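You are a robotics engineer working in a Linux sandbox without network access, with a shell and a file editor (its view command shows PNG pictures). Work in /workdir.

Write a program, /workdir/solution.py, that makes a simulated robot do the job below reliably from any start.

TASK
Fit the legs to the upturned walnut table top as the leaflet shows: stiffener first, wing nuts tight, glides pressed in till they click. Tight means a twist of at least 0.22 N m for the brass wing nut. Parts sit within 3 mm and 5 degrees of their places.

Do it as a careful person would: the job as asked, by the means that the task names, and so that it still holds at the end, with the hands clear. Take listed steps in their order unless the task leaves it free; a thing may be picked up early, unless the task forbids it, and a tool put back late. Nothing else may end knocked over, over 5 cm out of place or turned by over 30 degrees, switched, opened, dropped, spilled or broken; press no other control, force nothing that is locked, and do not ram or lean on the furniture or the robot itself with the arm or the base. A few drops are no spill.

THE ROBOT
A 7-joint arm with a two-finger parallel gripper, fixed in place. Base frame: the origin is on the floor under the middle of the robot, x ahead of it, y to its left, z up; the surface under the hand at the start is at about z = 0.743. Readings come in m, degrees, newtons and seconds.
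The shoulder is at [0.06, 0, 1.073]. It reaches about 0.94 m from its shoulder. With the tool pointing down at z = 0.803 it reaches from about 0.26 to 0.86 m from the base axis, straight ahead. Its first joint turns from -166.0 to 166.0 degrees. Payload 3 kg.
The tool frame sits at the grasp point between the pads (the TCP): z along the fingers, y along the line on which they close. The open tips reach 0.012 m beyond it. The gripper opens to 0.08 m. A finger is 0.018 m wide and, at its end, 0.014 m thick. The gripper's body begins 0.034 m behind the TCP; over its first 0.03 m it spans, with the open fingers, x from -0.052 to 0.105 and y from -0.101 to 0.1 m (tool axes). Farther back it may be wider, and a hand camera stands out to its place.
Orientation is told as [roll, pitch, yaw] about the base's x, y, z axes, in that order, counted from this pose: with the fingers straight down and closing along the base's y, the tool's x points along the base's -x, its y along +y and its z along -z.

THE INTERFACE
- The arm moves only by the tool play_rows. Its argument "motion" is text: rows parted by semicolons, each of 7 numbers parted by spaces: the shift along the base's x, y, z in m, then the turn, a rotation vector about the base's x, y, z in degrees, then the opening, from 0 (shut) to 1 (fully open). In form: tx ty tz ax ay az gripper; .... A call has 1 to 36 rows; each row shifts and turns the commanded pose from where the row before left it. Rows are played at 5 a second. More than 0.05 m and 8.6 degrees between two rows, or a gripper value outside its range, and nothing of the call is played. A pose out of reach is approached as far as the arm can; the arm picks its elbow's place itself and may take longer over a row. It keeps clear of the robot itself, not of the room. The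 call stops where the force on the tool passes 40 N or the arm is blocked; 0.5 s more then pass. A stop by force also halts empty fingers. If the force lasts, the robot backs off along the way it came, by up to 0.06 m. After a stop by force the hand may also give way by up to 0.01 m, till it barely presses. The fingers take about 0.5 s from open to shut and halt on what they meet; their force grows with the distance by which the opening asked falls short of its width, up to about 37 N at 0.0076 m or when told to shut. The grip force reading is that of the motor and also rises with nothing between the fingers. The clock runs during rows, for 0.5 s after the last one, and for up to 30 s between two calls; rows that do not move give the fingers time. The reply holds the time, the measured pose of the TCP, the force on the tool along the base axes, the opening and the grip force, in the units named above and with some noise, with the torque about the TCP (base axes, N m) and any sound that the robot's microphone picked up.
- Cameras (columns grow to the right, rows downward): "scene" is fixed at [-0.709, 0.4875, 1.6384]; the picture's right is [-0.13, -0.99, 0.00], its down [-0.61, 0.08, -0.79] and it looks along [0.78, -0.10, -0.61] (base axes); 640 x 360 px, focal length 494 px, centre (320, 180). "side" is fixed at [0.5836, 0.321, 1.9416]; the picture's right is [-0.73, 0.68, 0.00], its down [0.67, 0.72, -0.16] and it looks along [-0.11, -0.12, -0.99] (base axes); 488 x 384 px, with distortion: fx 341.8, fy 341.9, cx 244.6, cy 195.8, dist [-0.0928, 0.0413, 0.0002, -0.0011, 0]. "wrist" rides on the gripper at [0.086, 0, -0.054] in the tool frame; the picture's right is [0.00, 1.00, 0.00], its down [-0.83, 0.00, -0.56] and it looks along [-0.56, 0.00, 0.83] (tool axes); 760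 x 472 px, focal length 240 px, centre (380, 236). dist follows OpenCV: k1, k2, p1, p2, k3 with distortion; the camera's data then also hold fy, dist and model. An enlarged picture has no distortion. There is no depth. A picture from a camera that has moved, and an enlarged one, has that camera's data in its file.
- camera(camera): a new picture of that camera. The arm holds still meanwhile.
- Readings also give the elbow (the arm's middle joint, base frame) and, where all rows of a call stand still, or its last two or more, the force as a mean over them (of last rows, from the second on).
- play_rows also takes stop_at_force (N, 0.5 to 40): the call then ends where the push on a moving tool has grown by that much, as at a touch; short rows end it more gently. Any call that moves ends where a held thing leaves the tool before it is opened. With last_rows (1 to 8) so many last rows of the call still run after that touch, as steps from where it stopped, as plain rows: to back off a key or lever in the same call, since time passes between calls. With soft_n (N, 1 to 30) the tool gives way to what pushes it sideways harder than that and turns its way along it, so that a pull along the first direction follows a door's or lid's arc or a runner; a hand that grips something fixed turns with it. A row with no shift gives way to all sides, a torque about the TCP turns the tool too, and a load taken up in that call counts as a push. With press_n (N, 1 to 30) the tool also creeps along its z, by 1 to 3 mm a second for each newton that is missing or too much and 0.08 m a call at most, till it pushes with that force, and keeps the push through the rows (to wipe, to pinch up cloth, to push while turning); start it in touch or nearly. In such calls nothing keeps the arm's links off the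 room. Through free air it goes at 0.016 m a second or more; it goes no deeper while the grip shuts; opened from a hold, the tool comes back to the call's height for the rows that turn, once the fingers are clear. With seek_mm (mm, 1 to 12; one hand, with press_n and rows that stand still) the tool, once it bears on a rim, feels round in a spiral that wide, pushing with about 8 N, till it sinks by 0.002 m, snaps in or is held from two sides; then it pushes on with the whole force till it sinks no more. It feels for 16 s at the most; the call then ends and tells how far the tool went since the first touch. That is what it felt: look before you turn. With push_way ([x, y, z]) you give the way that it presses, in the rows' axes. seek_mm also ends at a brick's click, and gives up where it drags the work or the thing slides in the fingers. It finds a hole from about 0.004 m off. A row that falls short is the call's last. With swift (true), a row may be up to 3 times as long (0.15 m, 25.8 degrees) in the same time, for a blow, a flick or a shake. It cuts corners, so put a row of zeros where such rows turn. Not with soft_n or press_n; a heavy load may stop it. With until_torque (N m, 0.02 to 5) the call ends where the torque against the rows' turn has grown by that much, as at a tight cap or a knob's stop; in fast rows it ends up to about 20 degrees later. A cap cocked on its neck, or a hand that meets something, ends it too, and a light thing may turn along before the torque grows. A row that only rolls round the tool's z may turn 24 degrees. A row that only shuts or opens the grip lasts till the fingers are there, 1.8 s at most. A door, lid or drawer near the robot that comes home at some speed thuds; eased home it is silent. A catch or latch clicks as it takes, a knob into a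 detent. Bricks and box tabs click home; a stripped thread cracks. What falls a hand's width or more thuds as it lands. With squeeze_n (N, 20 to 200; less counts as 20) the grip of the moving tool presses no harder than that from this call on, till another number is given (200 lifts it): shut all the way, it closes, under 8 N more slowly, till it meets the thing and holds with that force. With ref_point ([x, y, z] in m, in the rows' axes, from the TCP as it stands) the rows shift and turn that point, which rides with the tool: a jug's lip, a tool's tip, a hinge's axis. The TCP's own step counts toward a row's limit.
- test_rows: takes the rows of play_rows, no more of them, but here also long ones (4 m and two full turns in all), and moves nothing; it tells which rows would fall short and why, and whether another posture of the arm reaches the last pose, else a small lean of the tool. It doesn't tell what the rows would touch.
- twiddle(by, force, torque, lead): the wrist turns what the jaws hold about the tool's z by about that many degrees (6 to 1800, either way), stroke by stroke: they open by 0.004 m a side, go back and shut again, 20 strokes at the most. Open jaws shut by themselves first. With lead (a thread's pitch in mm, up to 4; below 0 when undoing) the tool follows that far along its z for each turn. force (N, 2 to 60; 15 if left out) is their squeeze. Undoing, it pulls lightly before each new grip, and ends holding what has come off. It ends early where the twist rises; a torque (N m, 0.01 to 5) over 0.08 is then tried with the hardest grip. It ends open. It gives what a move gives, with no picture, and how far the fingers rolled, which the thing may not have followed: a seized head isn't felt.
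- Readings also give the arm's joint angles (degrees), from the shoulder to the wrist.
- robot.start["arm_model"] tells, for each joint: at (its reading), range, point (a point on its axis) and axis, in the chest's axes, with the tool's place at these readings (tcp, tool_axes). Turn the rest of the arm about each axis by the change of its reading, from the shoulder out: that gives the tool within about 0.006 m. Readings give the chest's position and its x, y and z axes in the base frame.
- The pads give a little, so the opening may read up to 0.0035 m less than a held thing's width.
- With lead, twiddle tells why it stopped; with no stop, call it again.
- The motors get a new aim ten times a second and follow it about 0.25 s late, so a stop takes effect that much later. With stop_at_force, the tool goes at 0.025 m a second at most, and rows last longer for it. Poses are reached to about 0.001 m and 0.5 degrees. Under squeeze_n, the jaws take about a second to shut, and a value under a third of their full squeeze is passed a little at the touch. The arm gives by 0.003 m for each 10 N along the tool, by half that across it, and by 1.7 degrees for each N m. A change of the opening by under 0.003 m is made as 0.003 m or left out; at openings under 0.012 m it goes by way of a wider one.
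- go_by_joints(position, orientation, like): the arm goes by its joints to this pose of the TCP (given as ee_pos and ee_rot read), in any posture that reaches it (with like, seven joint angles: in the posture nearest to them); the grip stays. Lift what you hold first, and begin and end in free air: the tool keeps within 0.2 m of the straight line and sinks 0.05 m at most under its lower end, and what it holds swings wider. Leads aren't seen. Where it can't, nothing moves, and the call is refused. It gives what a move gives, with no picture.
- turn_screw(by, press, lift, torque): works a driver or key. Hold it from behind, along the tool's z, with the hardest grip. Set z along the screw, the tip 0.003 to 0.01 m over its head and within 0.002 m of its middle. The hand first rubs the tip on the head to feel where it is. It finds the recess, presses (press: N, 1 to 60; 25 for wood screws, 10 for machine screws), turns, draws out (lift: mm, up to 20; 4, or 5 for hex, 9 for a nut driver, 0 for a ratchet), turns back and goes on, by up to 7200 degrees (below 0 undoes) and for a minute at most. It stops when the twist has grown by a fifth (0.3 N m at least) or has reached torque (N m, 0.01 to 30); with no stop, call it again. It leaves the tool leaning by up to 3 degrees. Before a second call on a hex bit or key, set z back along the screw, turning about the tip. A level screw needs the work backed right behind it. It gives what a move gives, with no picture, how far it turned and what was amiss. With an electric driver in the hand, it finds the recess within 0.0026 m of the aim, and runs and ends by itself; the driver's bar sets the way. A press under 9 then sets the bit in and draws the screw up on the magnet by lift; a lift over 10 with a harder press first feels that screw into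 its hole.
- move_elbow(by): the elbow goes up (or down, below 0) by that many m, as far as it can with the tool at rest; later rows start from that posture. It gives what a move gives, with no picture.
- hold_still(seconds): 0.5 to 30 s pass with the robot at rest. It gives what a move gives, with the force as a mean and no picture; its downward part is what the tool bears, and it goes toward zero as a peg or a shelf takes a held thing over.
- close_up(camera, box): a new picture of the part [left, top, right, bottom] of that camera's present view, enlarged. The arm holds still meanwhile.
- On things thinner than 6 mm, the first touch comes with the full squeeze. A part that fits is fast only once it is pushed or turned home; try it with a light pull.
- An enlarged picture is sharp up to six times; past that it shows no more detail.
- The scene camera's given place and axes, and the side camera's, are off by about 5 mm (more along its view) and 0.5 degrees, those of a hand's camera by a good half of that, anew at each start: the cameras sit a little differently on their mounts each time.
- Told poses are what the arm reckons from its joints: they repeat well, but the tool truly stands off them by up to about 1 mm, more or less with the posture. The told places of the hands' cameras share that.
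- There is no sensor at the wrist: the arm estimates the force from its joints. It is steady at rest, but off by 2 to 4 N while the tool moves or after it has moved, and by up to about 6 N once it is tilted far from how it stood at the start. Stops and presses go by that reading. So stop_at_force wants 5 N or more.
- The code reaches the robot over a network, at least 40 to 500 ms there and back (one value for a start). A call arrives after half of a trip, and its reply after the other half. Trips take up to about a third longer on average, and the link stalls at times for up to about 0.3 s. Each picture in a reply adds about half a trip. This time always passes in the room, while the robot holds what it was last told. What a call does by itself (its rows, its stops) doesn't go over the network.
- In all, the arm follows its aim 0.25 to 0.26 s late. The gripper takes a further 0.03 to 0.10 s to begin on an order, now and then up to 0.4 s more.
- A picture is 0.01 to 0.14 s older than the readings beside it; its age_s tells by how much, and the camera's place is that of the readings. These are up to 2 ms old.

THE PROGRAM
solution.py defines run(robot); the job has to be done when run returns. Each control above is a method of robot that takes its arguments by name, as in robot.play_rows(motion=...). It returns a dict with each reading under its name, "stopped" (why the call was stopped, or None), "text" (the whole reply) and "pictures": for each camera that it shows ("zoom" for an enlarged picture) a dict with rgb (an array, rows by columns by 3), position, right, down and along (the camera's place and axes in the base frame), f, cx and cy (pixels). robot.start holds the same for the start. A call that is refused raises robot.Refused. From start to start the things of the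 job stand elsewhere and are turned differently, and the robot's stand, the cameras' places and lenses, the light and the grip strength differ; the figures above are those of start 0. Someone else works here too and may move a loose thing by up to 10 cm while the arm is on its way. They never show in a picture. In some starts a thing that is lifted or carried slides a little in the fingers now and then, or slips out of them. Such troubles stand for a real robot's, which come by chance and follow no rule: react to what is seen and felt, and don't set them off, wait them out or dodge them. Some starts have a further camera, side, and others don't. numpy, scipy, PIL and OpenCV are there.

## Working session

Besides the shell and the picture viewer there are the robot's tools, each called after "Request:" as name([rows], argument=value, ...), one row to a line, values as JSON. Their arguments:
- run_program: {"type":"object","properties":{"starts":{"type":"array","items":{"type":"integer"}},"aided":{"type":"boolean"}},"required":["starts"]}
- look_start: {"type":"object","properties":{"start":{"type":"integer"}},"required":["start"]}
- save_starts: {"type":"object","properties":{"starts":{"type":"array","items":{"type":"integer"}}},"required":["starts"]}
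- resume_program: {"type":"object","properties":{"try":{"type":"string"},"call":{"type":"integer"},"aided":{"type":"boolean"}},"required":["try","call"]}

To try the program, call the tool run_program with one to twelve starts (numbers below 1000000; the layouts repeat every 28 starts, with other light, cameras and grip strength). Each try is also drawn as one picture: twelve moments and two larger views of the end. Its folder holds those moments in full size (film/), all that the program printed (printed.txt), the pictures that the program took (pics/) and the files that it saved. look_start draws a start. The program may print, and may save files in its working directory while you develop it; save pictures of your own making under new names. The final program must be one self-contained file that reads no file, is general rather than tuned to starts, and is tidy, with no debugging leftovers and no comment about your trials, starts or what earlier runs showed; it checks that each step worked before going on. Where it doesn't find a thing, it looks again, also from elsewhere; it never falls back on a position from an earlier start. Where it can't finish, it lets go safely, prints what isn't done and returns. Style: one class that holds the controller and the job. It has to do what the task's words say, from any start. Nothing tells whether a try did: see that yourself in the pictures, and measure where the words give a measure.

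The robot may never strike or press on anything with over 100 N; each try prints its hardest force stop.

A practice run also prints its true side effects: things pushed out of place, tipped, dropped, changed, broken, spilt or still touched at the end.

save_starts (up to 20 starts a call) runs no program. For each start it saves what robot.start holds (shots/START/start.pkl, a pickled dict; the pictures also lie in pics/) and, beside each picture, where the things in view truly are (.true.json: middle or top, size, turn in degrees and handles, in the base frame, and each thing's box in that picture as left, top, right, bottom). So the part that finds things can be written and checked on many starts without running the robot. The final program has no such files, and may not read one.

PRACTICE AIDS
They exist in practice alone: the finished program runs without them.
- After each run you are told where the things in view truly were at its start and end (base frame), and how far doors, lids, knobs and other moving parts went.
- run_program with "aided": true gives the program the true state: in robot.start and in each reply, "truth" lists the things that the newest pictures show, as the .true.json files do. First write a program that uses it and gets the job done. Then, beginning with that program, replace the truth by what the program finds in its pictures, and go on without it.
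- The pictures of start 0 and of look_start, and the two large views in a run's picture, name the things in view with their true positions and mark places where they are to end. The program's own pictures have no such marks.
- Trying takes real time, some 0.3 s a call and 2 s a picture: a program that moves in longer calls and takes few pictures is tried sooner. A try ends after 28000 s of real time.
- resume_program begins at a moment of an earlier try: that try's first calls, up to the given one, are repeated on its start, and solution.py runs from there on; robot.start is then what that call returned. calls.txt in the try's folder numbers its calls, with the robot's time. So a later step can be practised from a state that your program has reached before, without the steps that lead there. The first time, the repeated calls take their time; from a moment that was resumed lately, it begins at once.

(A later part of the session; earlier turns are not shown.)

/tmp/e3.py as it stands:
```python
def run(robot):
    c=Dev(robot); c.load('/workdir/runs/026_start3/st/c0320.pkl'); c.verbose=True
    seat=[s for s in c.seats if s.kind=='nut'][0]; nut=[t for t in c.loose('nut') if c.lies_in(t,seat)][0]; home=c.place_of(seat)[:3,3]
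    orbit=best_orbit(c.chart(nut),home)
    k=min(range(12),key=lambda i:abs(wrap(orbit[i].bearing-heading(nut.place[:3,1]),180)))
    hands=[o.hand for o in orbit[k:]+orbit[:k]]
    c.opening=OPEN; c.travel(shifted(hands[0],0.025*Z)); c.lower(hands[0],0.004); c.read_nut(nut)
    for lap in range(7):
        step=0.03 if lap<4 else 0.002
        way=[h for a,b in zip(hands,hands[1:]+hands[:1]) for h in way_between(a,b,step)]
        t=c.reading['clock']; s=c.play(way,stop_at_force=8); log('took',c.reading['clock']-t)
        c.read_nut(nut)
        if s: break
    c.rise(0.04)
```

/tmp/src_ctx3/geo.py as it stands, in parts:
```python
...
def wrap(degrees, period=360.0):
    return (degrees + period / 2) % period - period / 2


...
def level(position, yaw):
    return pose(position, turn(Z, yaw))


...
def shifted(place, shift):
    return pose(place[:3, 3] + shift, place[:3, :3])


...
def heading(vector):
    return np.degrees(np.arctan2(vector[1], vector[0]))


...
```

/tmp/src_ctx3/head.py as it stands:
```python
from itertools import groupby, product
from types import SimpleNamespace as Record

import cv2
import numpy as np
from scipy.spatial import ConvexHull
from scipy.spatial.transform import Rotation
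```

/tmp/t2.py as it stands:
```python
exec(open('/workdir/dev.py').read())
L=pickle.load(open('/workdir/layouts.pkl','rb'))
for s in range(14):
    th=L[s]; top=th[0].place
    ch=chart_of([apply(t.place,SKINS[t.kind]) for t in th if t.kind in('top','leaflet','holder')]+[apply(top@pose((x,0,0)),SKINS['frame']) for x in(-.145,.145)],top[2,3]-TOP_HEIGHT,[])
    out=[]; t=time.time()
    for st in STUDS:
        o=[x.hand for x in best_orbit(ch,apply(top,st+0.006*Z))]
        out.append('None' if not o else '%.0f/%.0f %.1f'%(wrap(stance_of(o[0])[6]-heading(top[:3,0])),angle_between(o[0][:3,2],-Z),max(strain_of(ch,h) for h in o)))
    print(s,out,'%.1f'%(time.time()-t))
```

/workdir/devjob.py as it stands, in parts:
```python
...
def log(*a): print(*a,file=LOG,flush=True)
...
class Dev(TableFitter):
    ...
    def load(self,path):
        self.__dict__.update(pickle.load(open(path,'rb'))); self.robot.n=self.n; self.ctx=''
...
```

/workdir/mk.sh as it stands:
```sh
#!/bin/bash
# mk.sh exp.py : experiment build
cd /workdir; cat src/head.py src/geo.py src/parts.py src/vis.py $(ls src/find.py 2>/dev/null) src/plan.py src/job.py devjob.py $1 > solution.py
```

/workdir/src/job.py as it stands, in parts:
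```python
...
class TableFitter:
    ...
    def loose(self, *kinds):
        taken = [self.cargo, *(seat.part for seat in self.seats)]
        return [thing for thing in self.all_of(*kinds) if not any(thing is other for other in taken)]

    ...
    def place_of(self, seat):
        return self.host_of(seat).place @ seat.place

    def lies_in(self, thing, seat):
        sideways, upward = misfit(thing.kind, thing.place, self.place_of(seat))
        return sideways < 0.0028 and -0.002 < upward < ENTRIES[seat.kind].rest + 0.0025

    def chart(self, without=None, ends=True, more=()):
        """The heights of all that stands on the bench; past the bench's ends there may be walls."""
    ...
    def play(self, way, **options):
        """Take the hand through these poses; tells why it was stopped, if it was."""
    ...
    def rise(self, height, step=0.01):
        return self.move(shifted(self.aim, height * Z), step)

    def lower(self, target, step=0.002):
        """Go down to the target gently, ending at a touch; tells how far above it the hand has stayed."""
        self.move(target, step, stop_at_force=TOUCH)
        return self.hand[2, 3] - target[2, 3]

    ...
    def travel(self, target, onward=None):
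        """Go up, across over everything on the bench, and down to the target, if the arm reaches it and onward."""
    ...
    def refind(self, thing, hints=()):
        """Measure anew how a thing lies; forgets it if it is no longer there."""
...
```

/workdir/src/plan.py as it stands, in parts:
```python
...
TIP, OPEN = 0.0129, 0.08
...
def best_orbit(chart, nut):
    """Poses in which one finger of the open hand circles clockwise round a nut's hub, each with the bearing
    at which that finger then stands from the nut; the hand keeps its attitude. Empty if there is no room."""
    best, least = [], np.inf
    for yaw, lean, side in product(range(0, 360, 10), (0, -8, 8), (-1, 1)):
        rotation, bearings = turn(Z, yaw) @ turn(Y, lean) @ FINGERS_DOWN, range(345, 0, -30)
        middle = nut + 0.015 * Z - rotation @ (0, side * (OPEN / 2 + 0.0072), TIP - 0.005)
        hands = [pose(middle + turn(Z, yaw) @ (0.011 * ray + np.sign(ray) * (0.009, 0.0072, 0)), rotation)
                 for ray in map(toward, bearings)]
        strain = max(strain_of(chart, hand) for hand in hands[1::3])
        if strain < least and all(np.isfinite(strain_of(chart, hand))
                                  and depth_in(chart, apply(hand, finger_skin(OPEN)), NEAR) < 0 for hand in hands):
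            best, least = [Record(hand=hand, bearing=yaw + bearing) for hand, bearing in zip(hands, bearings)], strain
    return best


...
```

Request:
resume_program(try="026_start3", call=320)

```text
start 3: the program crashed; ended at 488 s after 0 calls; force stops 0; side effects: none; picture: runs/028_start3/film.png
truly, at the start (base frame, m): steel stiffener middle [0.636, 0.063, 0.747], turned 47.0 degrees; steel leg frame middle [0.204, 0.487, 0.8], turned -46.0 degrees; steel leg frame middle [0.592, 0.127, 0.8], turned -43.0 degrees; wide washer middle [0.088, 0.477, 0.767], turned -45.0 degrees; wide washer middle [0.131, 0.52, 0.767], turned -45.0 degrees; wide washer middle [0.173, 0.562, 0.767], turned -45.0 degrees; wide washer middle [0.216, 0.604, 0.767], turned -45.0 degrees; brass wing nut middle [0.733, 0.081, 0.75], turned -71.0 degrees; white glide middle [0.386, 0.643, 0.75], turned -109.0 degrees; brass wing nut middle [0.579, -0.072, 0.75], turned 100.0 degrees; white glide middle [0.179, 0.262, 0.75], turned -158.0 degrees; brass wing nut middle [0.779, 0.022, 0.75], turned 157.0 degrees; white glide middle [0.101, 0.695, 0.75], turned 118.0 degrees; brass wing nut middle [0.806, 0.273, 0.75], turned -134.0 degrees; white glide middle [0.359, 0.728, 0.75], turned 171.0 degrees; fittings holder middle [0.132, 0.561, 0.753], turned -45.0 degrees
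truly, at the end (base frame, m): steel stiffener middle [0.403, 0.304, 0.764], turned 135.0 degrees; steel leg frame middle [0.299, 0.406, 0.831], turned -45.0 degrees; steel leg frame middle [0.505, 0.2, 0.831], turned -45.0 degrees; wide washer middle [0.477, 0.173, 0.776], turned -30.0 degrees; wide washer middle [0.272, 0.378, 0.776], turned -15.0 degrees; wide washer middle [0.329, 0.434, 0.776], turned -15.0 degrees; wide washer middle [0.534, 0.229, 0.776], turned -45.0 degrees; brass wing nut middle [0.733, 0.081, 0.75], turned -71.0 degrees; white glide middle [0.386, 0.643, 0.75], turned -109.0 degrees; brass wing nut middle [0.272, 0.378, 0.795], turned 0.0 degrees; white glide middle [0.478, 0.378, 0.781], turned -113.0 degrees; brass wing nut middle [0.779, 0.022, 0.75], turned 157.0 degrees; white glide middle [0.101, 0.695, 0.75], turned 118.0 degrees; brass wing nut middle [0.806, 0.273, 0.75], turned -134.0 degrees; white glide middle [0.359, 0.728, 0.75], turned 171.0 degrees; walnut table top middle [0.403, 0.304, 0.766], turned -45.0 degrees
Traceback (most recent call last):
  File "solution.py", line 1733, in run
    k=min(range(12),key=lambda i:abs(wrap(orbit[i].bearing-heading(nut.place[:3,1]),180)))
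  File "solution.py", line 1733, in <lambda>
    k=min(range(12),key=lambda i:abs(wrap(orbit[i].bearing-heading(nut.place[:3,1]),180)))
                                          ~~~~~^^^
IndexError: list index out of range
```

```bash
cd /workdir; sed -i 's/and depth_in(chart, apply(hand, finger_skin(OPEN)), NEAR) < 0 for hand in hands/and depth_in(chart, apply(hand, finger_skin(OPEN)), CLOSE) < 0 for hand in hands/' src/plan.py; python /tmp/t2.py; ./mk.sh /tmp/e3.py
```

```text
0 ['105/0 0.0', '-105/0 2.2', '105/0 1.5', '105/0 1.5'] 1.6
1 ['105/0 0.0', '-105/0 1.9', '105/0 0.0', '-105/0 2.6'] 1.6
2 ['110/0 1.5', '100/0 1.5', '110/0 1.5', '100/0 1.5'] 1.5
3 ['105/0 0.0', '-105/0 2.0', '105/0 0.0', '105/0 1.5'] 1.5
4 ['105/0 0.0', '-105/0 2.1', '105/0 0.0', '-105/0 1.4'] 1.6
5 ['105/0 0.0', '-105/0 2.2', '105/0 0.0', '75/0 1.5'] 1.5
6 ['105/0 0.0', '-105/0 0.5', '105/0 0.0', '-105/0 1.3'] 1.6
7 ['105/0 0.0', '-105/0 0.4', '105/0 0.0', '-105/0 1.1'] 1.6
8 ['105/0 0.0', '-105/0 2.1', '105/0 0.0', '-105/0 2.8'] 1.6
9 ['110/0 1.5', '100/0 1.5', '110/0 1.5', '100/0 1.5'] 1.4
10 ['105/0 0.0', '-105/0 1.9', '105/0 0.0', '-105/0 2.6'] 1.6
11 ['105/0 0.0', '-105/0 0.5', '105/0 0.0', '-105/0 1.1'] 1.6
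12 ['110/0 1.5', '-110/0 1.8', '110/0 1.5', '-110/0 2.5'] 1.6
13 ['105/0 0.0', '75/0 1.6', '105/0 0.0', '-105/0 2.8'] 1.6
```

Request:
resume_program(try="026_start3", call=320)

```text
start 3: the program ran to its end; ended at 506 s after 9 calls; force stops 0; side effects: none; picture: runs/029_start3/film.png
truly, at the start (base frame, m): steel stiffener middle [0.636, 0.063, 0.747], turned 47.0 degrees; steel leg frame middle [0.204, 0.487, 0.8], turned -46.0 degrees; steel leg frame middle [0.592, 0.127, 0.8], turned -43.0 degrees; wide washer middle [0.088, 0.477, 0.767], turned -45.0 degrees; wide washer middle [0.131, 0.52, 0.767], turned -45.0 degrees; wide washer middle [0.173, 0.562, 0.767], turned -45.0 degrees; wide washer middle [0.216, 0.604, 0.767], turned -45.0 degrees; brass wing nut middle [0.733, 0.081, 0.75], turned -71.0 degrees; white glide middle [0.386, 0.643, 0.75], turned -109.0 degrees; brass wing nut middle [0.579, -0.072, 0.75], turned 100.0 degrees; white glide middle [0.179, 0.262, 0.75], turned -158.0 degrees; brass wing nut middle [0.779, 0.022, 0.75], turned 157.0 degrees; white glide middle [0.101, 0.695, 0.75], turned 118.0 degrees; brass wing nut middle [0.806, 0.273, 0.75], turned -134.0 degrees; white glide middle [0.359, 0.728, 0.75], turned 171.0 degrees; fittings holder middle [0.132, 0.561, 0.753], turned -45.0 degrees
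truly, at the end (base frame, m): steel stiffener middle [0.403, 0.304, 0.764], turned 135.0 degrees; steel leg frame middle [0.299, 0.406, 0.831], turned -45.0 degrees; steel leg frame middle [0.505, 0.2, 0.831], turned -45.0 degrees; wide washer middle [0.477, 0.173, 0.776], turned -30.0 degrees; wide washer middle [0.272, 0.378, 0.776], turned -15.0 degrees; wide washer middle [0.329, 0.434, 0.776], turned -15.0 degrees; wide washer middle [0.534, 0.229, 0.776], turned -45.0 degrees; brass wing nut middle [0.733, 0.081, 0.75], turned -71.0 degrees; white glide middle [0.386, 0.643, 0.75], turned -109.0 degrees; brass wing nut middle [0.272, 0.378, 0.793], turned -57.0 degrees; white glide middle [0.478, 0.378, 0.781], turned -113.0 degrees; brass wing nut middle [0.779, 0.022, 0.75], turned 157.0 degrees; white glide middle [0.101, 0.695, 0.75], turned 118.0 degrees; brass wing nut middle [0.806, 0.273, 0.75], turned -134.0 degrees; white glide middle [0.359, 0.728, 0.75], turned 171.0 degrees; walnut table top middle [0.403, 0.304, 0.766], turned -45.0 degrees
```

```bash
cd /workdir; cut -c1-170 runs/029_start3/log.txt
```

```text
321 test every row is in reach
322  pos [311.3 332.7 824.7] F [-1.35  0.16  1.29] Tz 0.1 w 0.0799  
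323  pos [311.3 332.1 799.3] F [-1.1  0.5  1.1] Tz 0.02 w 0.0799  
324   nut [-145.4  -39.4   14.4] yaw 43 tilt 0.6 sup 0.71 T [] w 0
325  pos [312.1 332.6 799.5] F [3.  1.6 0.4] Tz -0.15 w 0.0799  
took 6.400000000000034
326   nut [-145.7  -41.2   14.3] yaw 105 tilt 0.0 sup 0.65 T [] w 0
327 STOP pos [292.6 356.1 799.1] F [-0.6  0.5  0.3] Tz -0.26 w 0.0799 stopped in row 4: the force on the tool changed by as much as was asked; the commanded pos 
took 2.8000000000000114
328   nut [-144.7  -41.1   14.1] yaw 168 tilt 0.3 sup 0.66 T [] w 0
329  pos [292.9 356.  839.7] F [-1.2 -0.3 -0.6] Tz -0.07 w 0.0799  
```

```bash
cd /workdir; cat > /tmp/e3.py <<'E'
def run(robot):
    c=Dev(robot); c.load('/workdir/runs/026_start3/st/c0320.pkl'); c.verbose=True
    seat=[s for s in c.seats if s.kind=='nut'][0]; nut=[t for t in c.loose('nut') if c.lies_in(t,seat)][0]; home=c.place_of(seat)
    orbit=best_orbit(c.chart(nut),home[:3,3])
    for attempt in range(3):
        k=min(range(12),key=lambda i:abs(wrap(orbit[i].bearing-heading(nut.place[:3,1]),180)))
        hands=[o.hand for o in orbit[k:]+orbit[:k]]
        c.opening=OPEN; c.travel(shifted(hands[0],0.025*Z)); c.lower(hands[0],0.004)
        t=c.reading['clock']; s=c.play((hands[1:]+hands[:1])*7,stop_at_force=12); log('took',c.reading['clock']-t,c.reading['stopped'])
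        c.rise(0.05,0.01)
        c.refind(nut,[home@level((0,0,h),y) for h in np.arange(0,0.009,0.002) for y in range(0,180,10)])
        if nut.place[2,3]-home[2,3]<0.0012: break
E
./mk.sh /tmp/e3.py
```

```text
(no output)
```

Request:
resume_program(try="026_start3", call=320)

```text
start 3: the program ran to its end; ended at 532 s after 8 calls; force stops 0; side effects: none; picture: runs/030_start3/film.png
truly, at the start (base frame, m): steel stiffener middle [0.636, 0.063, 0.747], turned 47.0 degrees; steel leg frame middle [0.204, 0.487, 0.8], turned -46.0 degrees; steel leg frame middle [0.592, 0.127, 0.8], turned -43.0 degrees; wide washer middle [0.088, 0.477, 0.767], turned -45.0 degrees; wide washer middle [0.131, 0.52, 0.767], turned -45.0 degrees; wide washer middle [0.173, 0.562, 0.767], turned -45.0 degrees; wide washer middle [0.216, 0.604, 0.767], turned -45.0 degrees; brass wing nut middle [0.733, 0.081, 0.75], turned -71.0 degrees; white glide middle [0.386, 0.643, 0.75], turned -109.0 degrees; brass wing nut middle [0.579, -0.072, 0.75], turned 100.0 degrees; white glide middle [0.179, 0.262, 0.75], turned -158.0 degrees; brass wing nut middle [0.779, 0.022, 0.75], turned 157.0 degrees; white glide middle [0.101, 0.695, 0.75], turned 118.0 degrees; brass wing nut middle [0.806, 0.273, 0.75], turned -134.0 degrees; white glide middle [0.359, 0.728, 0.75], turned 171.0 degrees; fittings holder middle [0.132, 0.561, 0.753], turned -45.0 degrees
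truly, at the end (base frame, m): steel stiffener middle [0.403, 0.304, 0.764], turned 135.0 degrees; steel leg frame middle [0.299, 0.406, 0.831], turned -45.0 degrees; steel leg frame middle [0.505, 0.2, 0.831], turned -45.0 degrees; wide washer middle [0.477, 0.173, 0.776], turned -30.0 degrees; wide washer middle [0.272, 0.378, 0.776], turned -15.0 degrees; wide washer middle [0.329, 0.434, 0.776], turned -15.0 degrees; wide washer middle [0.534, 0.229, 0.776], turned -45.0 degrees; brass wing nut middle [0.733, 0.081, 0.75], turned -71.0 degrees; white glide middle [0.386, 0.643, 0.75], turned -109.0 degrees; brass wing nut middle [0.272, 0.378, 0.787], turned -13.0 degrees; white glide middle [0.478, 0.378, 0.781], turned -113.0 degrees; brass wing nut middle [0.779, 0.022, 0.75], turned 157.0 degrees; white glide middle [0.101, 0.695, 0.75], turned 118.0 degrees; brass wing nut middle [0.806, 0.273, 0.75], turned -134.0 degrees; white glide middle [0.359, 0.728, 0.75], turned 171.0 degrees; walnut table top middle [0.403, 0.304, 0.766], turned -45.0 degrees
```

```bash
cd /workdir; cut -c1-270 runs/030_start3/log.txt
```

```text
321 test every row is in reach
322  pos [311.5 332.7 824.5] F [-1.45 -0.04  1.49] Tz 0.13 w 0.0799  
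323  pos [311.7 332.  799.5] F [-1.1  0.4  1.4] Tz 0.06 w 0.0799  
326 STOP pos [289.9 348.4 798.6] F [-0.3 -0.3  0.5] Tz 0.04 w 0.0799 stopped in row 4: the force on the tool changed by as much as was asked; the commanded pos 
took 35.5 stopped in row 4: the force on the tool changed by as much as was asked; the commanded pose now lies on the row's line, as far along as the tool got
327  pos [289.3 348.8 849.4] F [-0.8  0.3 -0.1] Tz -0.06 w 0.0799  
328    refind nut OK [-145.6  -39.1    6.2] yaw 32 tilt 0.7 sup 0.94 shown 0.29 ovl 0.93 | 2nd nut 0.77 0.88 tilt 1
```

```bash
cd /workdir && ls && wc -l src/*.py && cat final.sh mk.sh lg.sh
```

```text
dev.py
devjob.py
final.sh
layouts.pkl
lg.sh
mk.sh
mont.py
pics
runs
shots
solution.py
src
start0
  168 src/find.py
  195 src/geo.py
    8 src/head.py
  697 src/job.py
  110 src/parts.py
  330 src/plan.py
   92 src/vis.py
 1600 total
#!/bin/bash
# final, self-contained build
cd /workdir
{ cat src/head.py src/geo.py src/parts.py src/vis.py src/find.py src/plan.py src/job.py; printf '\n\ndef run(robot):\n    TableFitter(robot).work()\n'; } > solution.py
#!/bin/bash
# mk.sh exp.py : experiment build
cd /workdir; cat src/head.py src/geo.py src/parts.py src/vis.py $(ls src/find.py 2>/dev/null) src/plan.py src/job.py devjob.py $1 > solution.py
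#!/bin/bash
# lg.sh run [from] [to] : condensed log
awk -v a=${2:-0} -v b=${3:-99999} '($1+0>=a && $1+0<=b)' /workdir/runs/$1/log.txt | grep -v "^  \|^Trace\|^$\| scan \|>> take\|   host \|test every" | sed 's/ | 2nd.*//; s/shown/sh/; s/  */ /g' | cut -c1-${W:-150}
```

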